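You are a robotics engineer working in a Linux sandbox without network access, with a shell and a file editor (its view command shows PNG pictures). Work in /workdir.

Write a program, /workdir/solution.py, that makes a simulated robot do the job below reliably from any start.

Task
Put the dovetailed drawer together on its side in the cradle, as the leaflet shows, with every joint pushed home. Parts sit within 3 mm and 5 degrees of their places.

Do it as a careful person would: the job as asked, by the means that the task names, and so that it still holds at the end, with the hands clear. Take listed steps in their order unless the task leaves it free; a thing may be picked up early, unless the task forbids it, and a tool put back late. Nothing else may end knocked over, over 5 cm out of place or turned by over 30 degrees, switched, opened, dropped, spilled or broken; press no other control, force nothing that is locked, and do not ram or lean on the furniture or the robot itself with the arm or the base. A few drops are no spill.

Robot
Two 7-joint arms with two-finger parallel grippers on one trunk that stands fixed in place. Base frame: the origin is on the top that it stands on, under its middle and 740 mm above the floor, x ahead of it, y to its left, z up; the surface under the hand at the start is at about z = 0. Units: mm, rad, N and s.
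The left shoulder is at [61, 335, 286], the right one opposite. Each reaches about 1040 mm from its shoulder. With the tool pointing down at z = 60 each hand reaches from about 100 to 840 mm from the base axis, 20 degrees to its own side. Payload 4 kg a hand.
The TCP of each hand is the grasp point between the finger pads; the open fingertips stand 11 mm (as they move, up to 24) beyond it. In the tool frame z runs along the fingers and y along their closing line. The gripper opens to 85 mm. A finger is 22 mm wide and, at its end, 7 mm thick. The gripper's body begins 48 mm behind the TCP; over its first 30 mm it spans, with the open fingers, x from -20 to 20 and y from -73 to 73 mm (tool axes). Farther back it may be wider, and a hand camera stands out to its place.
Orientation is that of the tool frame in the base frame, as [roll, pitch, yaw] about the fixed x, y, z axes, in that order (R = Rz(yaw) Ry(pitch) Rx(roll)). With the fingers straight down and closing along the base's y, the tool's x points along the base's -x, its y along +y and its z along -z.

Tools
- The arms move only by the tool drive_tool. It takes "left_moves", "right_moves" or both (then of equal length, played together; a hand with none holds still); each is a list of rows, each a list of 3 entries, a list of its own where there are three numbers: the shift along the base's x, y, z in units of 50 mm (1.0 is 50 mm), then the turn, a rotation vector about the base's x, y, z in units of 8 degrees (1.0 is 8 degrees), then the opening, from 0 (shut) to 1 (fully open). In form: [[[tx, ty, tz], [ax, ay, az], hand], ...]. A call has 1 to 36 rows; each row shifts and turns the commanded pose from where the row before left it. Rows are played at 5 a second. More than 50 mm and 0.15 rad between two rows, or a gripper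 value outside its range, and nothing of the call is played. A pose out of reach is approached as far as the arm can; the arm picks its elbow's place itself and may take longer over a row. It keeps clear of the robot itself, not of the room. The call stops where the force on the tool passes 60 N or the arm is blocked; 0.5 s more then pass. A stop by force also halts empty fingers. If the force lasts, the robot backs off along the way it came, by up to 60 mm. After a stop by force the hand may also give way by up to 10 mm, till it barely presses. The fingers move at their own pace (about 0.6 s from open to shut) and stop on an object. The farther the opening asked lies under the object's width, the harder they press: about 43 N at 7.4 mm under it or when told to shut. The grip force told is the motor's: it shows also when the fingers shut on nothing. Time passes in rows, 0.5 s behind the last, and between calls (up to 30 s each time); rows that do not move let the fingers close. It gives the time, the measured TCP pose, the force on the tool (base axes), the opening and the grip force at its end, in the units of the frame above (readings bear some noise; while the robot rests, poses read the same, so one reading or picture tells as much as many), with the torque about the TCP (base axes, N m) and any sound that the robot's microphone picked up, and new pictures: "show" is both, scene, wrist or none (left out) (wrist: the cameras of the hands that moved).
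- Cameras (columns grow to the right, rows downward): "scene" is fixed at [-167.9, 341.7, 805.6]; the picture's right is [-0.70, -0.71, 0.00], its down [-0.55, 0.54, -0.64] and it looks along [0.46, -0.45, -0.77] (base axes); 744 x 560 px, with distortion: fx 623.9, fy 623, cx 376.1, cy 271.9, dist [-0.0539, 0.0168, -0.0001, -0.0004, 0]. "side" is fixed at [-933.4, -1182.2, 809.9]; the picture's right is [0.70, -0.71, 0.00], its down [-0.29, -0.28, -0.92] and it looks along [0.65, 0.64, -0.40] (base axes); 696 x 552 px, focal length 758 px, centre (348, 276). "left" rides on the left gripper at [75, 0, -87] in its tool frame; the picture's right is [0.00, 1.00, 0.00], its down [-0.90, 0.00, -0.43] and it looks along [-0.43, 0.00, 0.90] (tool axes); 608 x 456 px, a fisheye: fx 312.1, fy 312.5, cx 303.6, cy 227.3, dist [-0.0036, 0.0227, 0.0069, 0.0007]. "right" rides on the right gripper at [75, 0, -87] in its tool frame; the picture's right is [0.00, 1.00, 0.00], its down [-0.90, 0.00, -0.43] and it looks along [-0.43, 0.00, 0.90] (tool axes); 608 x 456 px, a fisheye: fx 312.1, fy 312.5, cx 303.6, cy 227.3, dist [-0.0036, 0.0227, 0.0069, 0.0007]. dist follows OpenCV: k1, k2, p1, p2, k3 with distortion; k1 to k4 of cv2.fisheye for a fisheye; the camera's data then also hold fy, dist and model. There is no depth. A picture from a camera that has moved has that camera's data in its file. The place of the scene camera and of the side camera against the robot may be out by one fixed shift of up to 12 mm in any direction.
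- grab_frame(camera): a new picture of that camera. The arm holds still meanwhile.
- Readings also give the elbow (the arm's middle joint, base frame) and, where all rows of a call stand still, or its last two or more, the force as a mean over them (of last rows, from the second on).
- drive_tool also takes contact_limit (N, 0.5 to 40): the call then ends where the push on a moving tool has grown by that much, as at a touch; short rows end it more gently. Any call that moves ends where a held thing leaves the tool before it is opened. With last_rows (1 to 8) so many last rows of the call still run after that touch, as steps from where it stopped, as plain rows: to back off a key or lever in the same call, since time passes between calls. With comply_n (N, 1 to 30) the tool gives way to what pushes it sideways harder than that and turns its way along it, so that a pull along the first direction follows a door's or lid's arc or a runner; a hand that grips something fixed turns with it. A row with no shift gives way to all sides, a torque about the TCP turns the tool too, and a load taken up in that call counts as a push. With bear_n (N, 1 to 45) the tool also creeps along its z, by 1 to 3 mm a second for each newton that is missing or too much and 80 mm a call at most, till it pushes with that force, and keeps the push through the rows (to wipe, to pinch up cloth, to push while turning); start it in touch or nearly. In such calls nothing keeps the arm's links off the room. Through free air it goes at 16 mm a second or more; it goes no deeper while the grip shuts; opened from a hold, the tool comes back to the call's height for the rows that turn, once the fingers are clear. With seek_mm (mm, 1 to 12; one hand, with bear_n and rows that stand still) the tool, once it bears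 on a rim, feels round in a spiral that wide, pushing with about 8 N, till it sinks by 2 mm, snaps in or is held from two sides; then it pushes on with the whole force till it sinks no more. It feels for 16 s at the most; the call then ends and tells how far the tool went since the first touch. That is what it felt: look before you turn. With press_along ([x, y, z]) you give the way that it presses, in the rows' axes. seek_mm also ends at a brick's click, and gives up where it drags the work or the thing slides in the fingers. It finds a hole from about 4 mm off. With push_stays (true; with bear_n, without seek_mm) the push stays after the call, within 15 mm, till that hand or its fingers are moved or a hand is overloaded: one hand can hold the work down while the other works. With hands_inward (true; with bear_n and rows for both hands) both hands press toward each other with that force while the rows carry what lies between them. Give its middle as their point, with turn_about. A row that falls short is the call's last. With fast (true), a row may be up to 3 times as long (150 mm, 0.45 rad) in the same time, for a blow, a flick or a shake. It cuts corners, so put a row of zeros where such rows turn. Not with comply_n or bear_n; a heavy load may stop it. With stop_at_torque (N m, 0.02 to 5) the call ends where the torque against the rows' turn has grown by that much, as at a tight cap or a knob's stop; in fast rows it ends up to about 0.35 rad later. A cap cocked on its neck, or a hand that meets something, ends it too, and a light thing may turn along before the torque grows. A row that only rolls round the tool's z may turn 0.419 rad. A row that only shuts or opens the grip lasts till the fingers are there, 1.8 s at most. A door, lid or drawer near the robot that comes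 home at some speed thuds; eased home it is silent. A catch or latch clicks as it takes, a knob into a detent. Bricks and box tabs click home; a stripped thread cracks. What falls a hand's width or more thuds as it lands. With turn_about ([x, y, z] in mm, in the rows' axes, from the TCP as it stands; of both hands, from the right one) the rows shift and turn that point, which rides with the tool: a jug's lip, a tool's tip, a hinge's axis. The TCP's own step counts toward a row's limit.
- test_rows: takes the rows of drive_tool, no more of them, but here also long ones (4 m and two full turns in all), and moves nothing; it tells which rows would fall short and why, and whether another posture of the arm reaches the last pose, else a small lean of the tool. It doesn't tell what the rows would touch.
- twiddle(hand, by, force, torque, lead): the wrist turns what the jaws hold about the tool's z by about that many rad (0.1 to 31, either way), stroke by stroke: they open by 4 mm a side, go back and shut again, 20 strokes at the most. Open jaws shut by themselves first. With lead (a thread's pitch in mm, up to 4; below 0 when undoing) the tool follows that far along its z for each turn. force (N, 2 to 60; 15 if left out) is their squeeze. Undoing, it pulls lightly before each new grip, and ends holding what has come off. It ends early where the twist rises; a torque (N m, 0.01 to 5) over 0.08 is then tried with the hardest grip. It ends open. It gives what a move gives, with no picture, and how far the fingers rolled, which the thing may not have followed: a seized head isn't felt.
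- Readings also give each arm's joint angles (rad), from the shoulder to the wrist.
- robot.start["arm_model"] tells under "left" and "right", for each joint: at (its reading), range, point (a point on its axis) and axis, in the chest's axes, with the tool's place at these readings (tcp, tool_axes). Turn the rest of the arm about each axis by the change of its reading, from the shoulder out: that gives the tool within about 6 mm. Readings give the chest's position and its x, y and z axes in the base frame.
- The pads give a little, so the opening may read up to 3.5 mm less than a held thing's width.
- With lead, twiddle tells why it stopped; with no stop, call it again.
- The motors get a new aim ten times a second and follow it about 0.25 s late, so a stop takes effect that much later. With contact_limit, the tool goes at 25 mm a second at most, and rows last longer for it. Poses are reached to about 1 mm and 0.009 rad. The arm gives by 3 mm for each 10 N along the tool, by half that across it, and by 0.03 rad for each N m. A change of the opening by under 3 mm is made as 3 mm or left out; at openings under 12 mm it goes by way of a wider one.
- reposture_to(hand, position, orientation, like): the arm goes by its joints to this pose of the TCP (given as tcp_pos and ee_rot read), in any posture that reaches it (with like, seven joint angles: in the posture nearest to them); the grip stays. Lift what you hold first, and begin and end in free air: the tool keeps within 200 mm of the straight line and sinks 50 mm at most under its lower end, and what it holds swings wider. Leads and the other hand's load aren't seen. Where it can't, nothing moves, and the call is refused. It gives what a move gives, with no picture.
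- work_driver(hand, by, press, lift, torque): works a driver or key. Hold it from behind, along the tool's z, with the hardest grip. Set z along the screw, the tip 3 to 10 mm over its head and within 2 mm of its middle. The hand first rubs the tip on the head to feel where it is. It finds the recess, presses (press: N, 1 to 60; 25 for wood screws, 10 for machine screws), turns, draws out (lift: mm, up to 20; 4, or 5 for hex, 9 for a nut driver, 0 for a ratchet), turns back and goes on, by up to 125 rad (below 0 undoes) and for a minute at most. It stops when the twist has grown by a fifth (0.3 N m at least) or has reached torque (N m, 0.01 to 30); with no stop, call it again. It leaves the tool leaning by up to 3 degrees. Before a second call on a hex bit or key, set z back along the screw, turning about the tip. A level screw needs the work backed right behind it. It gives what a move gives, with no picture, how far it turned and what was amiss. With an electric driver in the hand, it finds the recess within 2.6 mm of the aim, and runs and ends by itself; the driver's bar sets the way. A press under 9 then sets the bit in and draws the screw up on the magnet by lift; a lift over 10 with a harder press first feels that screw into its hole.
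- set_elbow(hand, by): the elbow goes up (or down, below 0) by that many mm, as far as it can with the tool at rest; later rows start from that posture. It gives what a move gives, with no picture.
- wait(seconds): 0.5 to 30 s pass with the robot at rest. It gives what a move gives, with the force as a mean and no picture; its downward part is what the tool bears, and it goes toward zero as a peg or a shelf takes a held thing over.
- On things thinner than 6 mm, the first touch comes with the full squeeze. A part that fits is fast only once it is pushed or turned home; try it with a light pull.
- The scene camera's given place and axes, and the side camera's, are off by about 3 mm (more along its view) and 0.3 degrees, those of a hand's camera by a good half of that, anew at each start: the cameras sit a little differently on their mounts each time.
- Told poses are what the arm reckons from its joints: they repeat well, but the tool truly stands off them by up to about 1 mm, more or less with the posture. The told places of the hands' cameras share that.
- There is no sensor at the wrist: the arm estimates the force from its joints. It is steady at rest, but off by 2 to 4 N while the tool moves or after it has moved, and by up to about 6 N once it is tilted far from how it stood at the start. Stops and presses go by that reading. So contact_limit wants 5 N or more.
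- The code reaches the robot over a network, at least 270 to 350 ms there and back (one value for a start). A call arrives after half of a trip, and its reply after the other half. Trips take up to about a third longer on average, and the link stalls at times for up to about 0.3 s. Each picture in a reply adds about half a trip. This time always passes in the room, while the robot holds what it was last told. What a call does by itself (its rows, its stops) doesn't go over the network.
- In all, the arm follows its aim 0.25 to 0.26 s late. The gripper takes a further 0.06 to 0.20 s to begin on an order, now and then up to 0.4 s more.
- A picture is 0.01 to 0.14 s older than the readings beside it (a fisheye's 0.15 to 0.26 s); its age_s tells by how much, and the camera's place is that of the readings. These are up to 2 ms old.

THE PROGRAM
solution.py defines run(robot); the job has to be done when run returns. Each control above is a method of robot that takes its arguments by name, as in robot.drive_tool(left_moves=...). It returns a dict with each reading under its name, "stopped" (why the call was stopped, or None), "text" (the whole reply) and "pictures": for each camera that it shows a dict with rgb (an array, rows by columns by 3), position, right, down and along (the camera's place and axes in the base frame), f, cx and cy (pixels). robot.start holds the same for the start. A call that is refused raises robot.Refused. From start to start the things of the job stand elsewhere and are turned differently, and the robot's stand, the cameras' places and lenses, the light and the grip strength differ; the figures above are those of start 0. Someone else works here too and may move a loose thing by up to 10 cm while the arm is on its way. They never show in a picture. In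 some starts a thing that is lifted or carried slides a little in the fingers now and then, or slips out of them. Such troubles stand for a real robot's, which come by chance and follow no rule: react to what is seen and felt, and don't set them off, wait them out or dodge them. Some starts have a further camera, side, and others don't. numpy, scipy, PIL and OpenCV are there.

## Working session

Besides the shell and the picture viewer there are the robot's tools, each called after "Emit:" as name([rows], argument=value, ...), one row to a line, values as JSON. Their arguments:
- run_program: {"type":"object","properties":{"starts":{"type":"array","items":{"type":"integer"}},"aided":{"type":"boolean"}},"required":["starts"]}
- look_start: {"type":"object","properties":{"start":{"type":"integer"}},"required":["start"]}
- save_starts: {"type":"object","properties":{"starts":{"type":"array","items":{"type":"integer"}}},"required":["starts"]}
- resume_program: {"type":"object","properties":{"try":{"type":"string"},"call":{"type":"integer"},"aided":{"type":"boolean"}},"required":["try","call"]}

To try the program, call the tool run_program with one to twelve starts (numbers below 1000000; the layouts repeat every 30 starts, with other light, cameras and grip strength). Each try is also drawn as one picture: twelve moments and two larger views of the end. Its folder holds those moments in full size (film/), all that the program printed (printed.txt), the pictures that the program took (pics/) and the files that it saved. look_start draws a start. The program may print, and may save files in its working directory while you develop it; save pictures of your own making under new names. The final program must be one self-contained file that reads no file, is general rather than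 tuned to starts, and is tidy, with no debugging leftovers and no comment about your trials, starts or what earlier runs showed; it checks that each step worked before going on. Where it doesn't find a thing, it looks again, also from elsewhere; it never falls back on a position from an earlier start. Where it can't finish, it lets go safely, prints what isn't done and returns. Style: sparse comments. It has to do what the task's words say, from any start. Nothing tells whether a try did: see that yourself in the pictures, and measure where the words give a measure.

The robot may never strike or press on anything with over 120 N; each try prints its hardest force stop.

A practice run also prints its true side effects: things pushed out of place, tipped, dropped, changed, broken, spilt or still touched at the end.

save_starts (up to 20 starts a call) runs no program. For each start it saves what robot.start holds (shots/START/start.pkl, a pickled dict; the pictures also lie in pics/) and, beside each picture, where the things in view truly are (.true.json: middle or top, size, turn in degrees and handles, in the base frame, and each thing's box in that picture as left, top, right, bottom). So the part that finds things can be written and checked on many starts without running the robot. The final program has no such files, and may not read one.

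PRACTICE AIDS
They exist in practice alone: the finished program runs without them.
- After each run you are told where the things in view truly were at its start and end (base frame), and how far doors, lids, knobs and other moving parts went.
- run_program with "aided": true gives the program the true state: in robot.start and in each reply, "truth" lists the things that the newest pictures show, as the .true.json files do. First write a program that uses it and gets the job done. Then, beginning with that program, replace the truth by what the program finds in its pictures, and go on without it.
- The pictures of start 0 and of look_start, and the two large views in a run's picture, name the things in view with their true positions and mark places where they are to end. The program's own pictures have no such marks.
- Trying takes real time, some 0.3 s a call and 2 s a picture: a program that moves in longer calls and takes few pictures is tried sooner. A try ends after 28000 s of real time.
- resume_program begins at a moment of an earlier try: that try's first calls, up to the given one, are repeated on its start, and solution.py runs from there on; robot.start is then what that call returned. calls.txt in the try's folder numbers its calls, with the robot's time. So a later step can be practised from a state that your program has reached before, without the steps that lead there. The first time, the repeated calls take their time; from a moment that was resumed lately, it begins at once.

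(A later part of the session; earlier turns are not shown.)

View /workdir/tmp/m0.png

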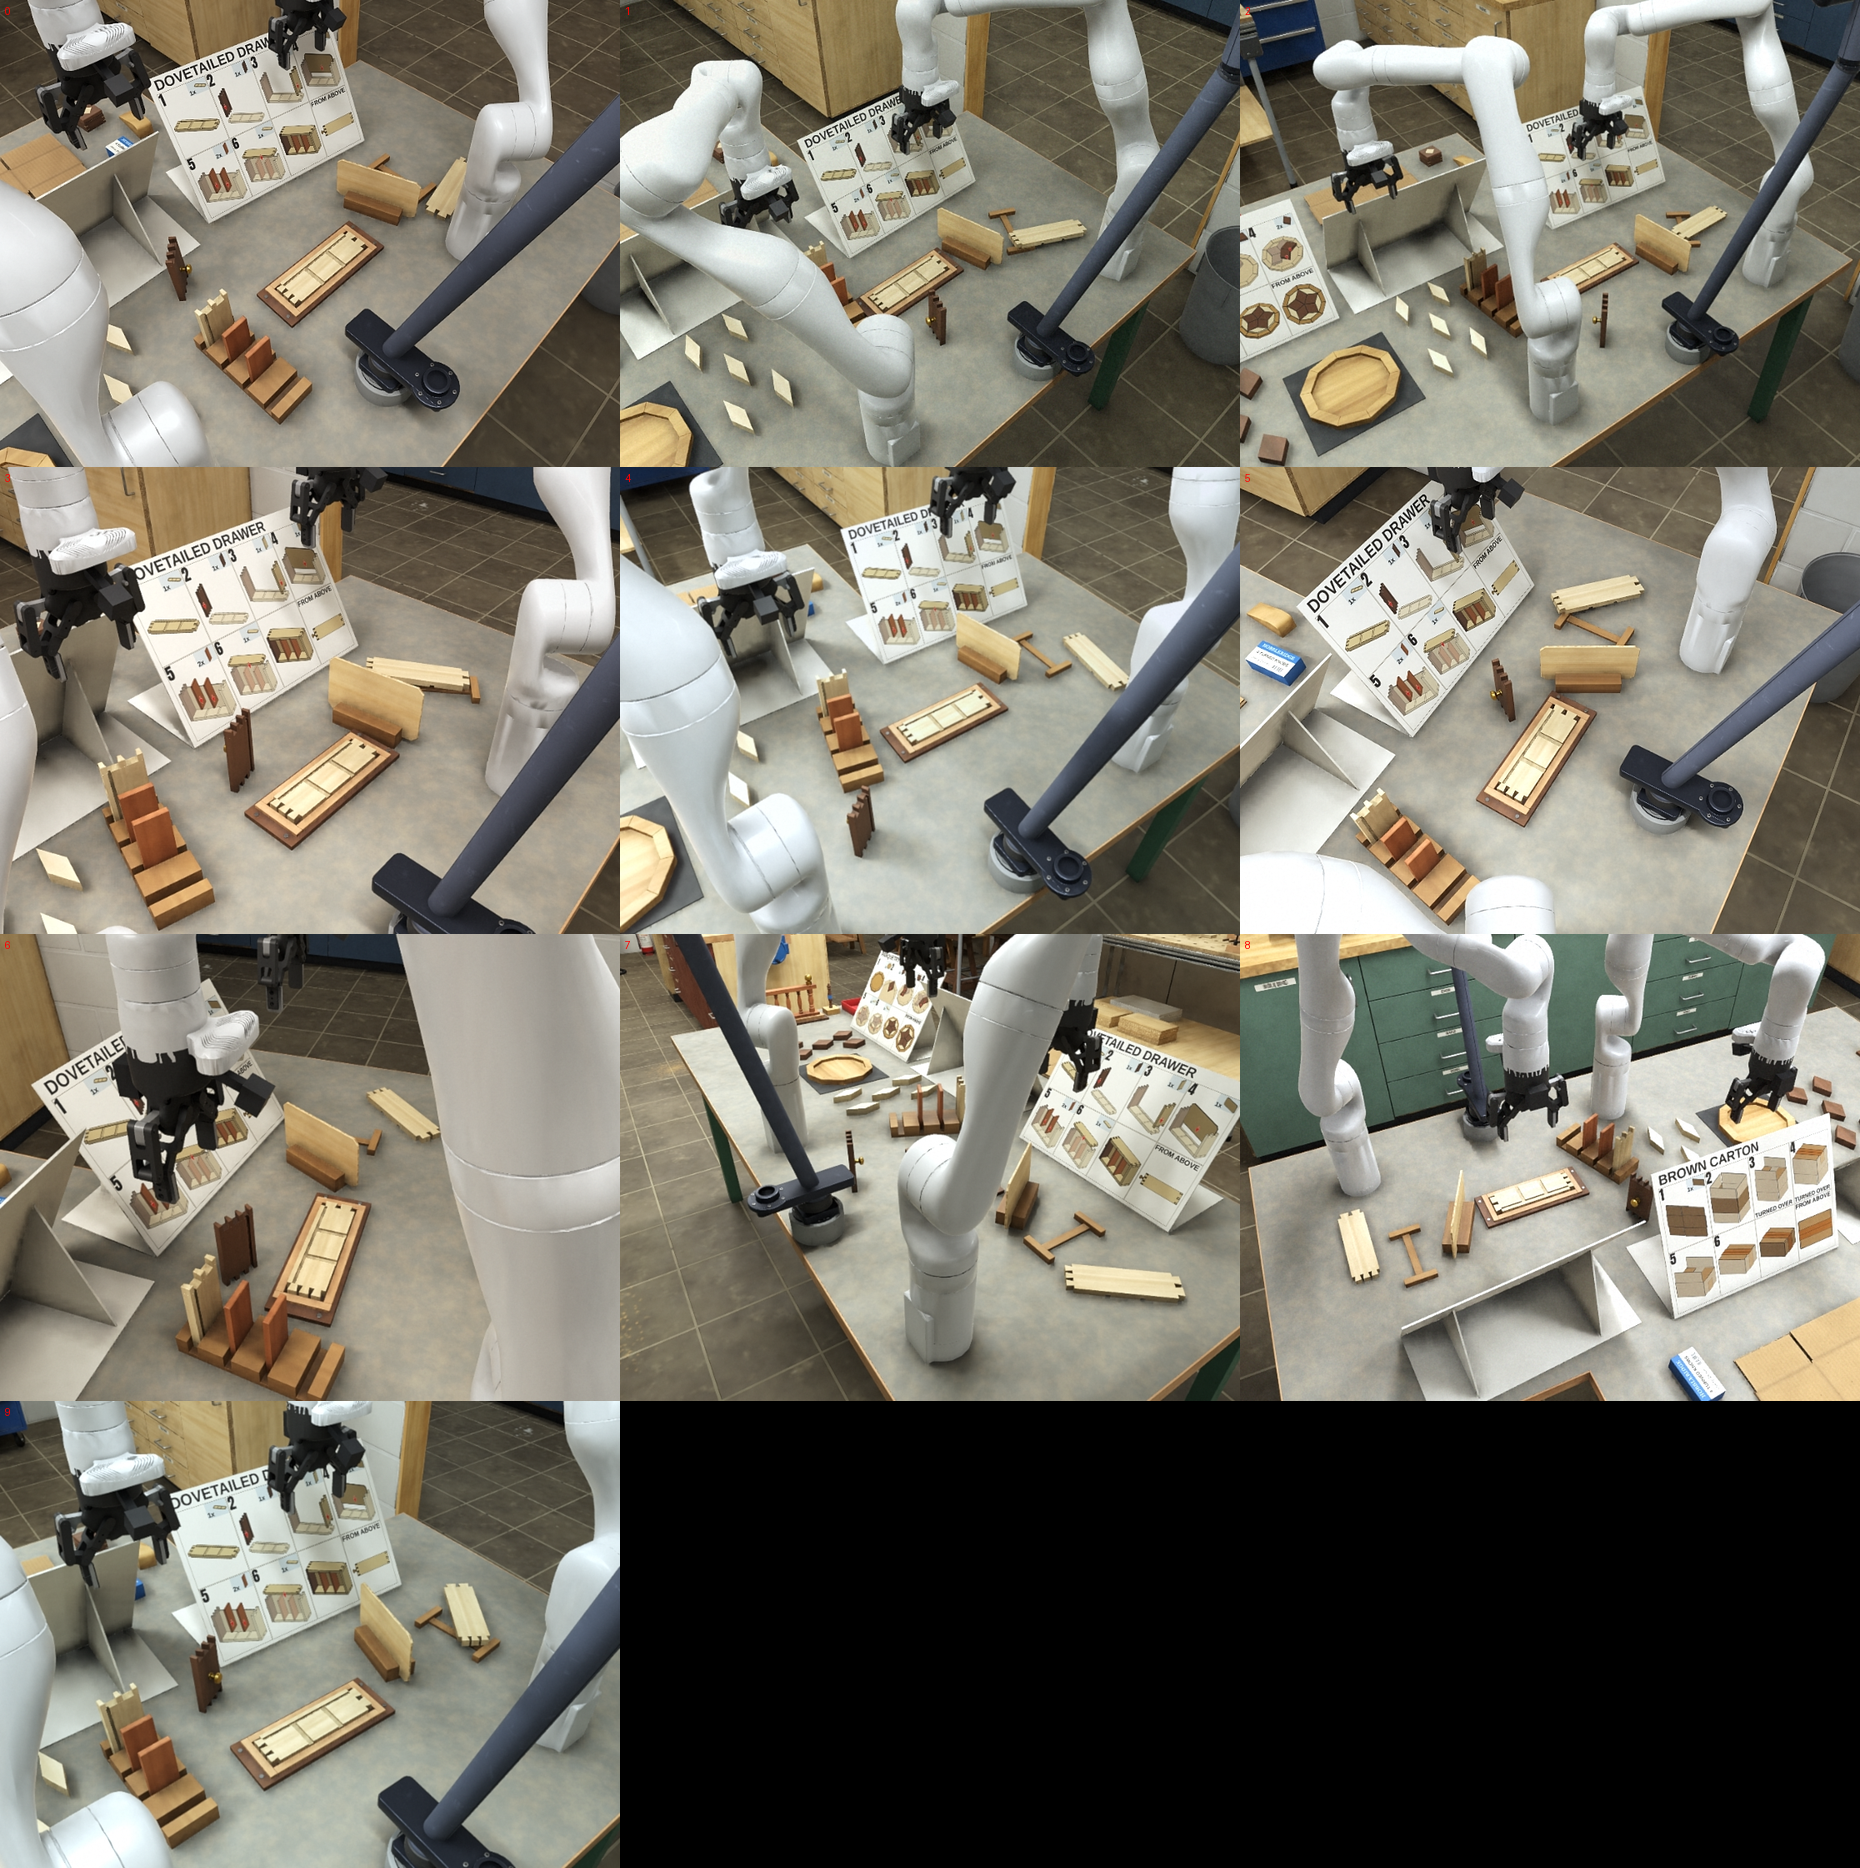

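View /workdir/tmp/m1.png

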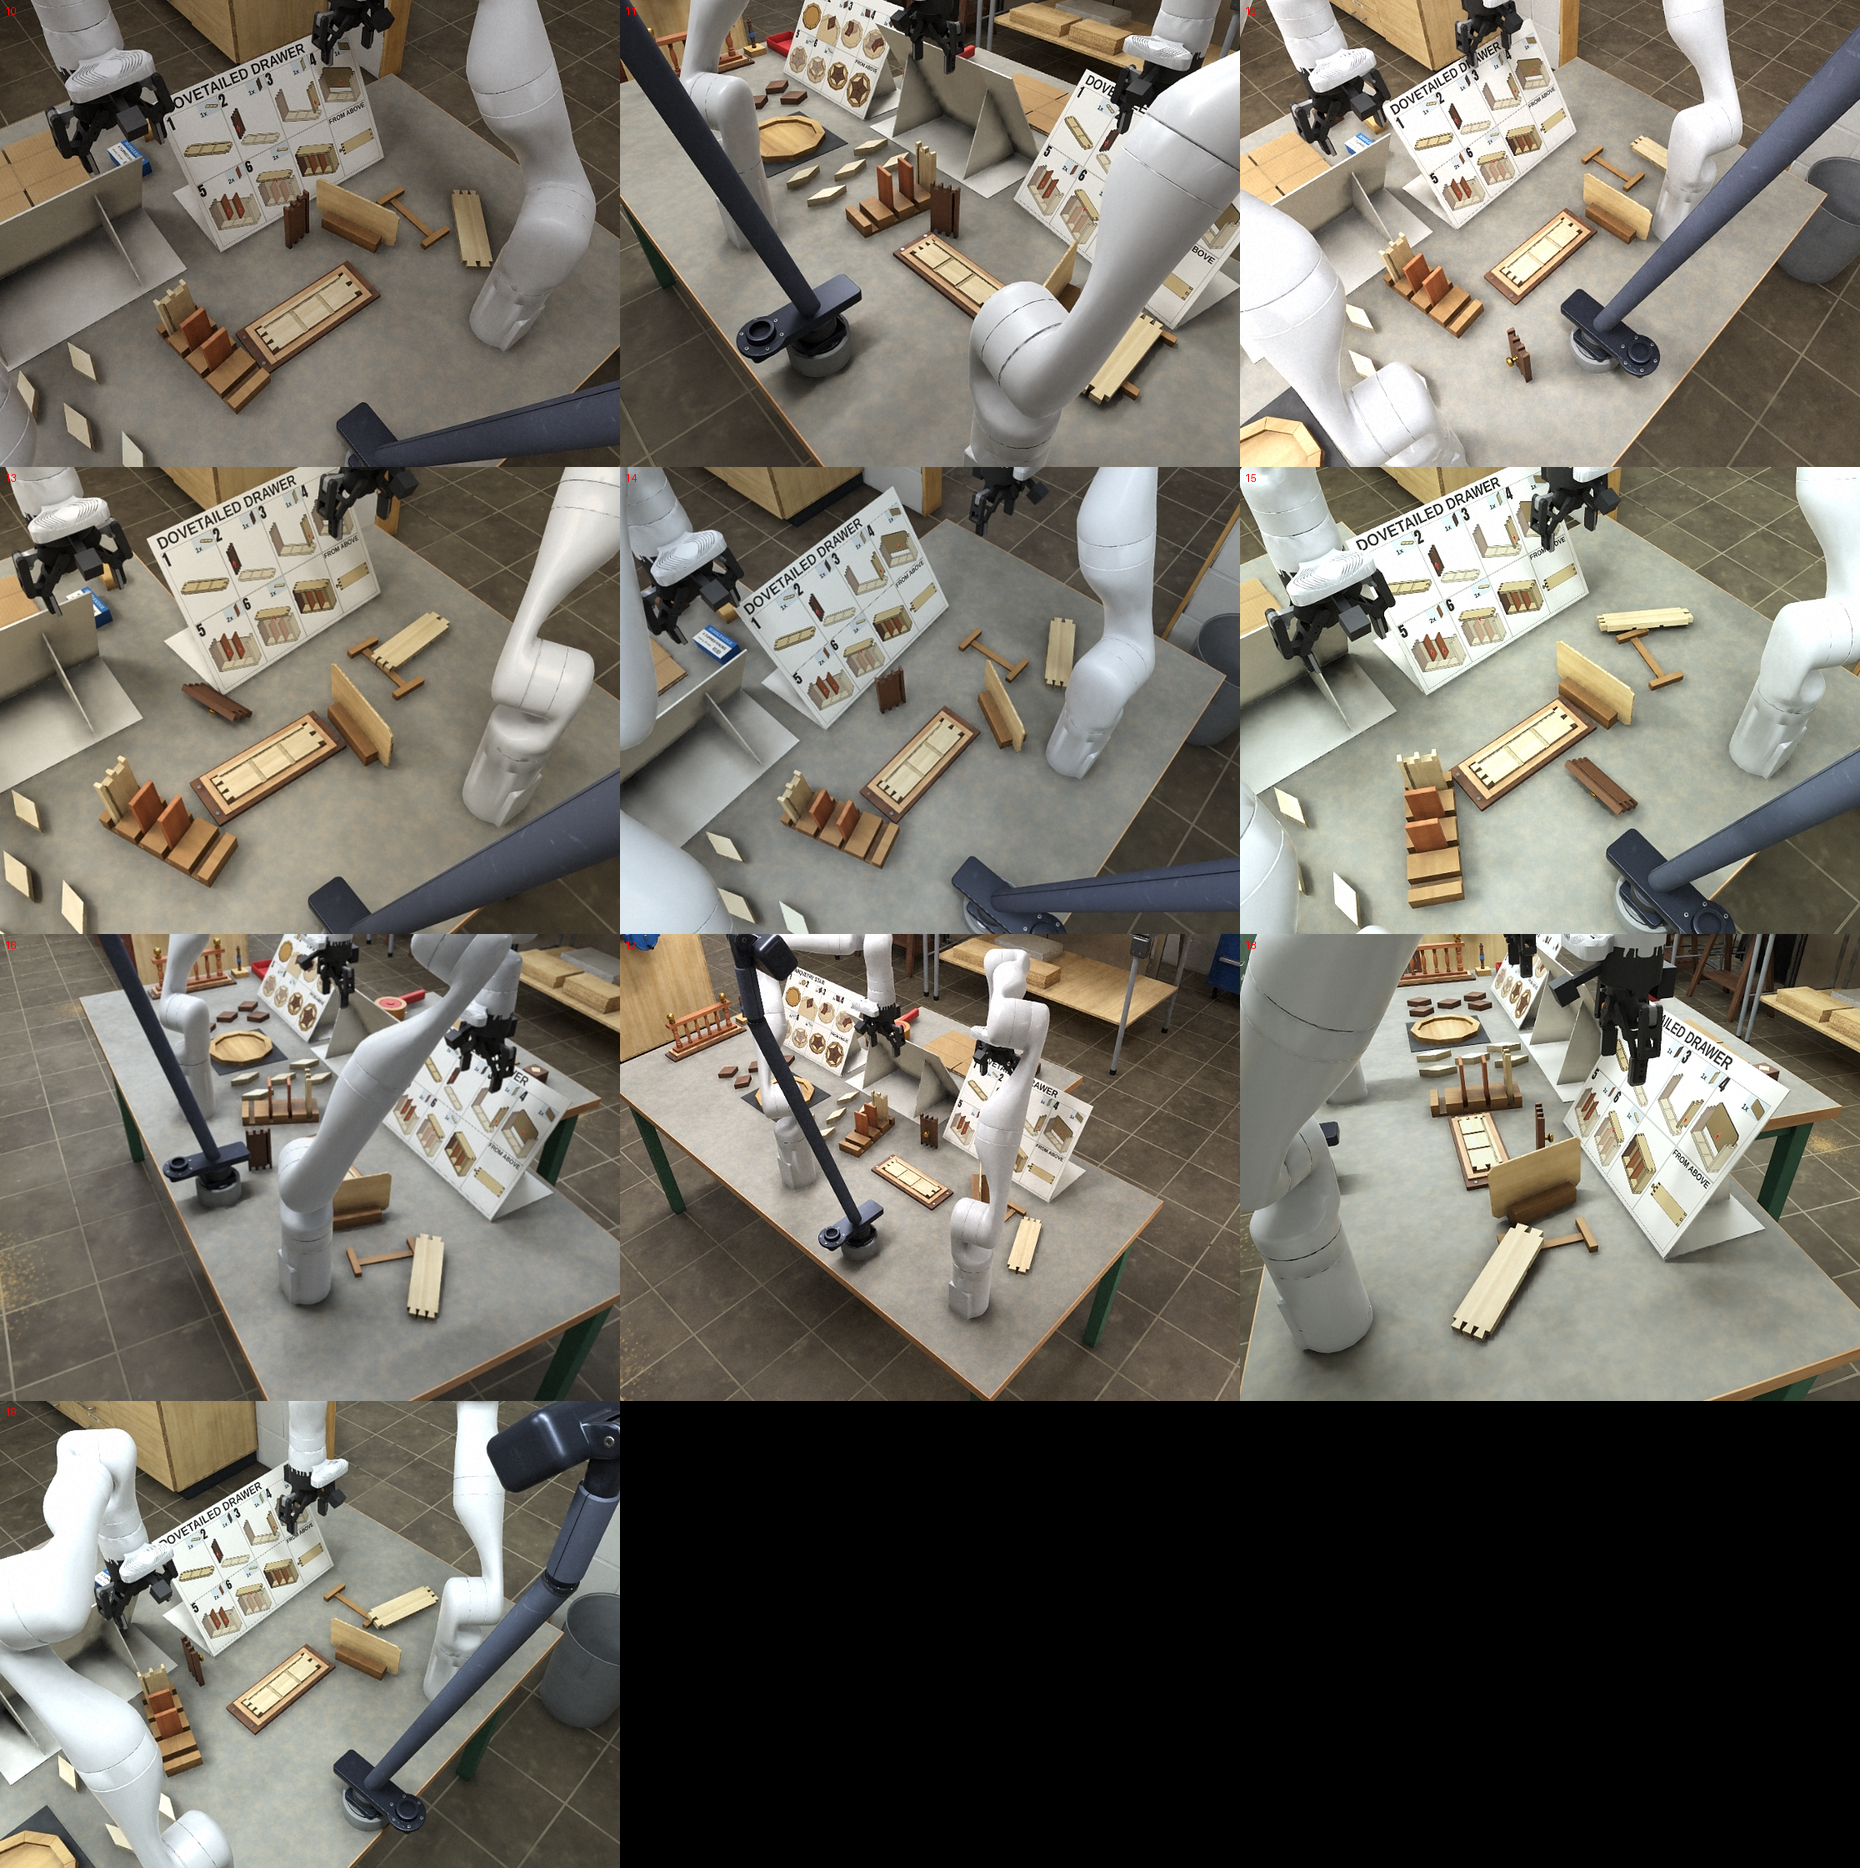

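View /workdir/tmp/m2.png

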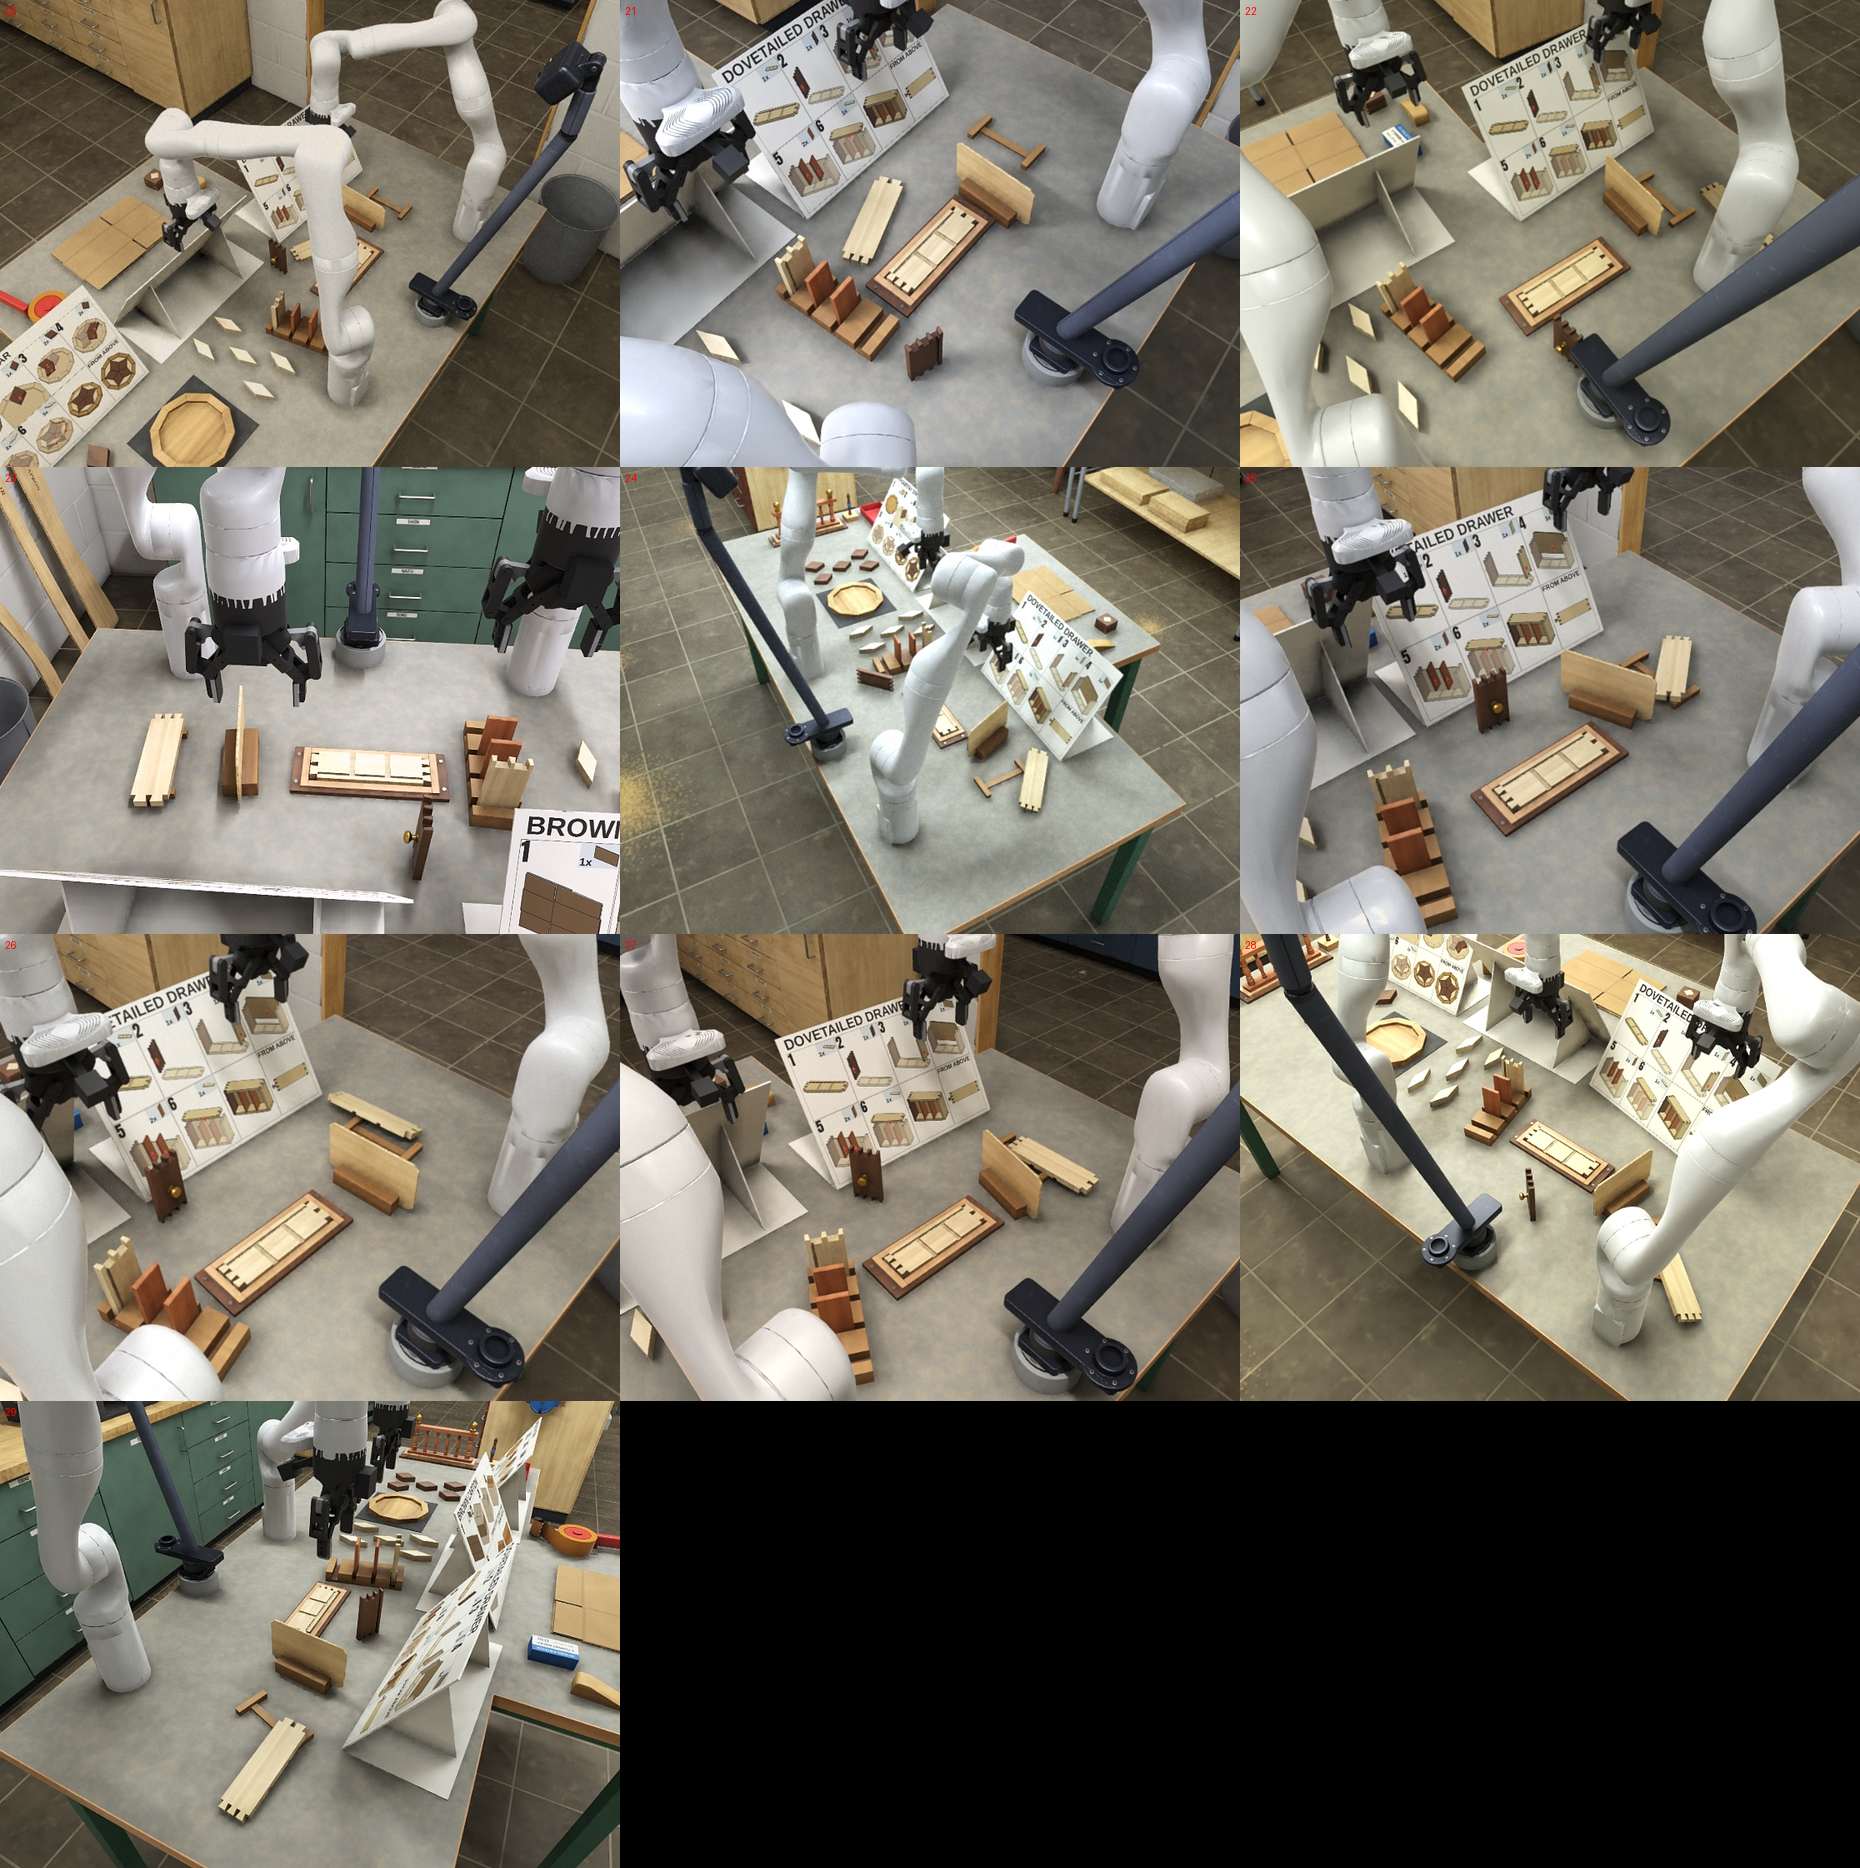

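```bash
cd /workdir; cat > tools/base.py <<'E'
import numpy as np, cv2, pickle, time
from scipy.spatial.transform import Rotation as Rot

def rotv(v): return Rot.from_rotvec(np.asarray(v,float)).as_matrix()
def logr(R): return Rot.from_matrix(R).as_rotvec()
def rz(a): return rotv([0,0,a])
DOWN=np.diag([-1.,1,-1])
D=np.radians

class Arm:
    def __init__(s,robot,name,reply):
        s.robot,s.name=robot,name
        s.take(reply); s.opening=min(1,reply[name+'_grip_width']/85)
    def take(s,r):
        n=s.name
        s.p=np.array(r[n+'_tcp_pos'],float); s.R=Rot.from_euler('xyz',r[n+'_ee_rot']).as_matrix()
        s.f=np.array(r[n+'_force']); s.t=np.array(r[n+'_wrist_torque']); s.w=r[n+'_grip_width']; s.q=np.array(r[n+'_joint angles']); s.ff=r[n+'_finger_force']; s.last=r
    def rows(s,dp,dr,step=40,rstep=0.13):
        n=max(1,int(np.ceil(max(np.linalg.norm(dp)/step,np.linalg.norm(dr)/rstep))))
        return [[list(map(float,dp/n/50)),list(map(float,dr/n/D(8))),float(s.opening)] for _ in range(n)]
    def drive(s,rows,**k):
        while rows:
            kk=dict(k)
            if len(rows)>36: kk.pop('show',None)
            r=s.robot.drive_tool(**{s.name+'_moves':rows[:36]},**kk); s.take(r); rows=rows[36:]
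            if r['stopped']: print('STOPPED',r['stopped']); break
        return r
    def go(s,p,R=None,step=40,**k):
        R=s.R if R is None else R
        return s.drive(s.rows(np.array(p,float)-s.p,logr(R@s.R.T),step),**k)
    def snap(s):
        r=s.robot.grab_frame(camera=s.name); return r
def aim(target,dist,yaw,tilt=0):
    "tool pose whose camera looks at the target; tilt is of the tool about its y"
    R=rz(yaw)@rotv([0,tilt,0])@DOWN
    along=R@np.array([-0.4318,0,0.902])
    return np.array(target)-dist*along-R@np.array([75,0,-87.]),R
E
cat > tools/e1.py <<'E'
def run(robot):
    L=Arm(robot,'left',robot.start); R=Arm(robot,'right',robot.start)
    print(robot.start['truth'][0])
    shots=[]
    def shot(a,p,Rm,tag):
        t=time.time()
        r=a.go(p,Rm); 
        r2=a.snap()
        print(tag,np.round(a.p-p,2),np.round(logr(a.R@Rm.T),4),a.q,r['time_s'],time.time()-t)
        shots.append((tag,a.name,a.p.copy(),a.R.copy(),r2['pictures'][a.name],r2.get('truth')))
        return r,r2
    R.go([350,-150,300])
    r,r2=shot(R,*aim([220,-80,21],300,0),'cradle far')
    print(r['text']); print(r2['text']); print(r2.keys())
    shot(R,*aim([220,-80,21],160,0),'cradle near')
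    shot(R,*aim([220,-10,21],140,0),'cradle front end')
    shot(R,*aim([220,-150,21],140,0),'cradle back end')
    shot(R,[220,-80,200],DOWN,'up')
    shot(R,*aim([220,-10,21],140,D(90)),'cradle front end')
    shot(R,*aim([220,-100,21],150,D(90)),'cradle back end')
    shot(R,[220,-80,250],DOWN,'up')
    shot(R,*aim([256,-271,112],180,0),'bottom')
    shot(R,[230,-435,250],DOWN,'up')
    shot(R,*aim([172,-435,12],200,0),'upper')
    R.go([300,-400,300])
    L.go([330,130,330])
    shot(L,*aim([370,121,119],150,D(0)),'front')
    shot(L,*aim([370,121,119],150,D(49)),'front')
    shot(L,*aim([370,121,119],150,D(-41)),'front')
    shot(L,*aim([241,146,127],150,D(3)),'back')
    shot(L,*aim([241,146,127],150,D(-87)),'back')
    shot(L,*aim([166,146,112],160,D(3)),'div')
    pickle.dump(shots,open('shots.pkl','wb'))
E
cat tools/base.py tools/e1.py > solution.py
```

```text
(no output)
```

Emit:
run_program(starts=[0], aided=true)

```text
start 0: the program ran to its end; ended at 51 s after 37 calls; force stops 0; side effects: none; picture: runs/003_start0/film.png
truly, at the start (base frame, mm): drawer front middle [370.0, 121.0, 60.0], turned 49.0 degrees; drawer back middle [241.0, 146.0, 68.0], turned 3.0 degrees; drawer bottom middle [256.0, -271.0, 60.0], turned 20.0 degrees; divider middle [141.0, 141.0, 60.0], turned 3.0 degrees; divider middle [191.0, 143.0, 60.0], turned 3.0 degrees; upper drawer side middle [172.0, -435.0, 6.0], turned 102.0 degrees; drawer leaflet middle [533.0, -220.0, 133.0], turned -97.0 degrees; carton leaflet middle [531.0, 255.0, 133.0], turned 90.0 degrees; panel block middle [256.0, -273.0, 15.0], turned -70.0 degrees; board rest middle [270.0, -375.0, 7.0], turned -90.0 degrees; slim diamond middle [370.0, 275.0, 10.0], turned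 -83.0 degrees; lower drawer side middle [220.0, -80.0, 15.0], turned -90.0 degrees; slim diamond middle [370.0, 370.0, 10.0], turned -99.0 degrees; slim diamond middle [275.0, 322.0, 10.0], turned -86.0 degrees; slotted block middle [166.0, 142.0, 15.0], turned 3.0 degrees; slim diamond middle [180.0, 275.0, 10.0], turned -96.0 degrees
truly, at the end (base frame, mm): drawer front middle [370.0, 121.0, 60.0], turned 49.0 degrees; drawer back middle [241.0, 146.0, 68.0], turned 3.0 degrees; drawer bottom middle [256.0, -271.0, 60.0], turned 20.0 degrees; divider middle [141.0, 141.0, 60.0], turned 3.0 degrees; divider middle [191.0, 143.0, 60.0], turned 3.0 degrees; upper drawer side middle [172.0, -435.0, 6.0], turned 102.0 degrees; slotted block middle [166.0, 142.0, 15.0], turned 3.0 degrees; slim diamond middle [180.0, 275.0, 10.0], turned -96.0 degrees; slim diamond middle [275.0, 322.0, 10.0], turned -86.0 degrees; slim diamond middle [180.0, 370.0, 10.0], turned -82.0 degrees; lower drawer side middle [220.0, -80.0, 15.0], turned -90.0 degrees; slim diamond middle [370.0, 275.0, 10.0], turned -83.0 degrees; board rest middle [270.0, -375.0, 7.0], turned -90.0 degrees; panel block middle [256.0, -273.0, 15.0], turned -70.0 degrees; slim diamond middle [370.0, 370.0, 10.0], turned -99.0 degrees; drawer leaflet middle [533.0, -220.0, 133.0], turned -97.0 degrees
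5, 3.139]
right_force: [-0.6, 0.7, -0.1]
right_wrist_torque: [0.0, -0.2, 0.04]
right_grip_width: 85.3
right_finger_force: 0.1
right_joint angles: [-0.009, 0.307, -1.414, 2.149, 0.374, 0.977, 1.527]
right_elbow: [181.1, -341.9, 689.0]
right joints allow a turn about the tool's z of: [4.887, -2.793]
chest position: [-0.1, -0.0, 285.8]
chest axes: [[1.0, 0.0, 0.0], [0.0, 1.0, 0.0], [0.0, 0.0, 1.0]]
taken
dict_keys(['stopped', 'text', 'taken', 'truth', 'pictures'])
cradle near [-0.71  0.3  -0.22] [ 0.0016  0.009  -0.0004] [ 0.311  0.604 -0.913  2.271  0.824  0.646  1.3  ] 6.0 2.723886251449585
cradle front end [ 0.15  0.2  -0.48] [-0.0016  0.002   0.0066] [ 0.489  0.728 -0.843  2.087  0.853  0.717  1.25 ] 7.8 2.9091501235961914
cradle back end [ 0.15 -0.4   0.62] [ 0.0016 -0.002  -0.0004] [ 0.18   0.559 -0.822  2.443  0.97   0.49   1.311] 10.0 3.4563028812408447
up [ 0.4  0.4 -0.2] [ 0.0006 -0.003  -0.0004] [-0.024  0.372 -1.295  2.093  0.436  0.988  1.637] 12.1 3.6597213745117188
cradle front end [0.1  0.15 0.02] [ 0.      0.0056 -0.0002] [ 0.38   0.955 -1.194  2.061  1.115  1.002  2.529] 15.9 3.174379348754883
cradle back end [ 0.5  -0.23  0.6 ] [-0.     -0.0066 -0.0012] [ 0.155  0.857 -1.271  2.314  1.148  0.922  2.496] 17.8 2.5084915161132812
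up [0.9 1.3 0.8] [-0.0016  0.     -0.0036] [-0.173  0.304 -1.429  1.977  0.332  1.143  1.745] 21.6 2.9055423736572266
bottom [-0.28 -1.1  -0.16] [0.0056 0.     0.0016] [-1.101  0.55  -1.869  2.351  0.606  1.052  2.   ] 24.1 2.782301187515259
up [-0.3  0.3 -0.6] [ 0.0066 -0.004  -0.0006] [-1.662  0.944 -2.244  2.206  0.684  1.621  2.344] 26.4 2.231072425842285
upper [20.96  0.1  44.8 ] [-0.0046  0.002   0.0004] [-1.709  1.026 -2.119  2.531  0.836  1.407  2.229] 28.3 2.059633255004883
front [-0.03 -0.9  -0.2 ] [0.0016 0.007  0.0004] [ 0.192  0.407 -0.513  1.909  0.246  0.895  2.316] 33.9 2.5197601318359375
front [-0.41  0.08 -0.2 ] [ 0.001   0.0012 -0.0016] [ 0.321  0.358 -0.316  1.944  0.145  0.864  1.576] 36.5 3.4207825660705566
front [0.48 0.31 0.  ] [-0.0027  0.0024 -0.003 ] [ 0.077  0.449 -0.7    1.908  0.358  0.913  2.909] 40.5 3.058222770690918
back [ 0.48  0.06 -0.1 ] [-0.0015 -0.0021  0.0012] [ 0.175  0.138 -0.642  2.234  0.115  0.799  2.194] 43.1 3.225100040435791
back [-0.74  0.32  0.1 ] [-0.0031  0.0014  0.0038] [-0.304  0.527 -1.522  2.222  0.641  0.993  3.061] 47.0 3.4142982959747314
div [-0.4  -0.01 -0.52] [ 0.0037 -0.0018 -0.0018] [-0.253  0.108 -1.33   2.358  0.155  0.766  1.904] 50.8 3.856114625930786
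```

```bash
cd /workdir; ls -R runs/003_start0 | head -60; head -c 3000 runs/003_start0/printed.txt; head -20 runs/003_start0/calls.txt | cut -c1-200
```

```text
runs/003_start0:
calls.txt
film
film.png
pics
printed.txt
shots.pkl
solution.py

runs/003_start0/film:
00_0s.png
01_6s.png
02_12s.png
03_12s.png
04_18s.png
05_24s.png
06_31s.png
07_36s.png
08_43s.png
09_43s.png
10_51s.png
11_51s.png

runs/003_start0/pics:
000_left.json
000_left.png
000_right.json
000_right.png
000_scene.json
000_scene.png
000_side.json
000_side.png
003_right.json
003_right.png
006_right.json
006_right.png
008_right.json
008_right.png
010_right.json
010_right.png
013_right.json
013_right.png
015_right.json
015_right.png
018_right.json
018_right.png
020_right.json
020_right.png
023_right.json
023_right.png
025_right.json
025_right.png
027_right.json
027_right.png
032_left.json
032_left.png
035_left.json
035_left.png
037_left.json
037_left.png
{'name': 'drawer front', 'centre': [370.0, 121.0, 60.0], 'size': [31.0, 56.0, 119.0], 'yaw': 49.0, 'tilt': 0, 'foot_top_z': [0.0, 119.0]}
cradle far [ 0.14 -0.7   0.5 ] [-0.0006 -0.005  -0.0026] [-0.009  0.307 -1.414  2.149  0.374  0.977  1.527] 4.0 2.6218838691711426
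time_s: 4.0
left_tcp_pos: [441.6, 130.6, 346.0]
left_ee_rot: [-3.142, 0.0, -3.14]
left_force: [-0.3, 0.0, 0.1]
left_wrist_torque: [-0.02, -0.02, -0.04]
left_grip_width: 85.3
left_finger_force: 0.1
left_joint angles: [0.122, 0.328, -0.513, 1.382, 0.161, 1.473, 2.512]
left_elbow: [192.2, 319.9, 685.0]
right_tcp_pos: [165.6, -80.7, 205.1]
right_ee_rot: [-3.141, 0.005, 3.139]
right_force: [-0.6, 0.7, -0.1]
right_wrist_torque: [0.0, -0.2, 0.04]
right_grip_width: 85.3
right_finger_force: 0.1
right_joint angles: [-0.009, 0.307, -1.414, 2.149, 0.374, 0.977, 1.527]
right_elbow: [181.1, -341.9, 689.0]
right joints allow a turn about the tool's z of: [4.887, -2.793]
chest position: [-0.1, -0.0, 285.8]
chest axes: [[1.0, 0.0, 0.0], [0.0, 1.0, 0.0], [0.0, 0.0, 1.0]]
taken
dict_keys(['stopped', 'text', 'taken', 'truth', 'pictures'])
cradle near [-0.71  0.3  -0.22] [ 0.0016  0.009  -0.0004] [ 0.311  0.604 -0.913  2.271  0.824  0.646  1.3  ] 6.0 2.723886251449585
cradle front end [ 0.15  0.2  -0.48] [-0.0016  0.002   0.0066] [ 0.489  0.728 -0.843  2.087  0.853  0.717  1.25 ] 7.8 2.9091501235961914
cradle back end [ 0.15 -0.4   0.62] [ 0.0016 -0.002  -0.0004] [ 0.18   0.559 -0.822  2.443  0.97   0.49   1.311] 10.0 3.4563028812408447
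up [ 0.4  0.4 -0.2] [ 0.0006 -0.003  -0.0004] [-0.024  0.372 -1.295  2.093  0.436  0.988  1.637] 12.1 3.6597213745117188
cradle front end [0.1  0.15 0.02] [ 0.      0.0056 -0.0002] [ 0.38   0.955 -1.194  2.061  1.115  1.002  2.529] 15.9 3.174379348754883
cradle back end [ 0.5  -0.23  0.6 ] [-0.     -0.0066 -0.0012] [ 0.155  0.857 -1.271  2.314  1.148  0.922  2.496] 17.8 2.5084915161132812
up [0.9 1.3 0.8] [-0.0016  0.     -0.0036] [-0.173  0.304 -1.429  1.977  0.332  1.143  1.745] 21.6 2.9055423736572266
bottom [-0.28 -1.1  -0.16] [0.0056 0.     0.0016] [-1.101  0.55  -1.869  2.351  0.606  1.052  2.   ] 24.1 2.782301187515259
up [-0.3  0.3 -0.6] [ 0.0066 -0.004  -0.0006] [-1.662  0.944 -2.244  2.206  0.684  1.621  2.344] 26.4 2.231072425842285
upper [20.96  0.1  44.8 ] [-0.0046  0.002   0.0004] [-1.709  1.026 -2.119  2.531  0.836  1.407  2.229] 28.3 2.059633255004883
front [-0.03 -0.9  -0.2 ] [0.0016 0.007  0.0004] [ 0.192  0.407 -0.513  1.909  0.246  0.895  2.316] 33.9 2.5197601318359375
front [-0.41  0.08 -0.2 ] [ 0.001   0.0012 -0.0016] [ 0.321  0.358 -0.316  1.944  0.145  0.864  1.576] 36.5 3.4207825660705566
front [0.48 0.31 0.  ] [-0.0027  0.0024 -0.003 ] [ 0.077  0.449 -0.7    1.908  0.358  0.913  2.909] 40.5 3.058222770690918
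back [ 0.48  0.06 -0.1 ] [-0.0015 -0.0021  0.0012] [ 0.175  0.138 -0.642  2.234  0.115  0.799  2.194] 43.1 3.225100040435791
back [-0.74  0.32  0.1 ] [-0.0031  0.0014  0.0038] [-0.304  0.527 -1.522  2.222  0.641  0.993  3.061] 47.0 3.41429821 1.9 s drive_tool
2 4.0 s drive_tool
3 4.3 s grab_frame
4 6.0 s drive_tool
5 6.4 s grab_frame
6 7.8 s drive_tool
7 8.1 s grab_frame
8 10.0 s drive_tool
9 10.3 s grab_frame
10 12.1 s drive_tool
11 12.4 s grab_frame
12 15.9 s drive_tool
13 16.2 s grab_frame
14 17.8 s drive_tool
15 18.1 s grab_frame
16 21.6 s drive_tool
17 21.9 s grab_frame
18 24.1 s drive_tool
19 24.4 s grab_frame
20 26.4 s drive_tool
```

```bash
cd /workdir; cat > tools/mont.py <<'E'
import sys
from PIL import Image, ImageDraw
def mont(files,out,cols=2,scale=1.5,crop=None):
    ims=[Image.open(f).convert('RGB') for f in files]
    if crop: ims=[i.crop(crop) for i in ims]
    w=int(ims[0].width*scale);h=int(ims[0].height*scale)
    W=Image.new('RGB',(w*cols,h*((len(ims)+cols-1)//cols)))
    for k,(i,f) in enumerate(zip(ims,files)):
        i=i.resize((w,h),Image.LANCZOS); ImageDraw.Draw(i).text((4,4),f[-32:],fill=(255,0,0))
        W.paste(i,((k%cols)*w,(k//cols)*h))
    W.save(out)
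if __name__=='__main__':
    mont(sys.argv[4:],sys.argv[1],int(sys.argv[2]),float(sys.argv[3]))
E
cd runs/003_start0/pics; ls; python3 /workdir/tools/mont.py /workdir/tmp/a.png 2 1.5 003_right.png 006_right.png 008_right.png 010_right.png 013_right.png 015_right.png; python3 -c "
import pickle
S=pickle.load(open('../shots.pkl','rb'))
from PIL import Image
for i,s in enumerate(S): Image.fromarray(s[4]['rgb']).save(f'/workdir/tmp/s{i:02d}.png'); print(i,s[0],s[4]['age_s'])
"; cd /workdir/tmp;  python3 /workdir/tools/mont.py /workdir/tmp/a.png 2 1.5 s00.png s01.png s02.png s03.png s05.png s06.png;  python3 /workdir/tools/mont.py /workdir/tmp/b.png 2 1.5 s08.png s10.png s11.png s12.png s13.png s14.png s15.png s16.png
```

```text
000_left.json
000_left.png
000_right.json
000_right.png
000_scene.json
000_scene.png
000_side.json
000_side.png
003_right.json
003_right.png
006_right.json
006_right.png
008_right.json
008_right.png
010_right.json
010_right.png
013_right.json
013_right.png
015_right.json
015_right.png
018_right.json
018_right.png
020_right.json
020_right.png
023_right.json
023_right.png
025_right.json
025_right.png
027_right.json
027_right.png
032_left.json
032_left.png
035_left.json
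035_left.png
037_left.json
037_left.png
040_left.json
040_left.png
042_left.json
042_left.png
045_left.json
045_left.png
0 cradle far 0.217
1 cradle near 0.213
2 cradle front end 0.224
3 cradle back end 0.233
4 up 0.232
5 cradle front end 0.209
6 cradle back end 0.214
7 up 0.211
8 bottom 0.212
9 up 0.239
10 upper 0.22
11 front 0.169
12 front 0.187
13 front 0.158
14 back 0.186
15 back 0.166
16 div 0.187
```

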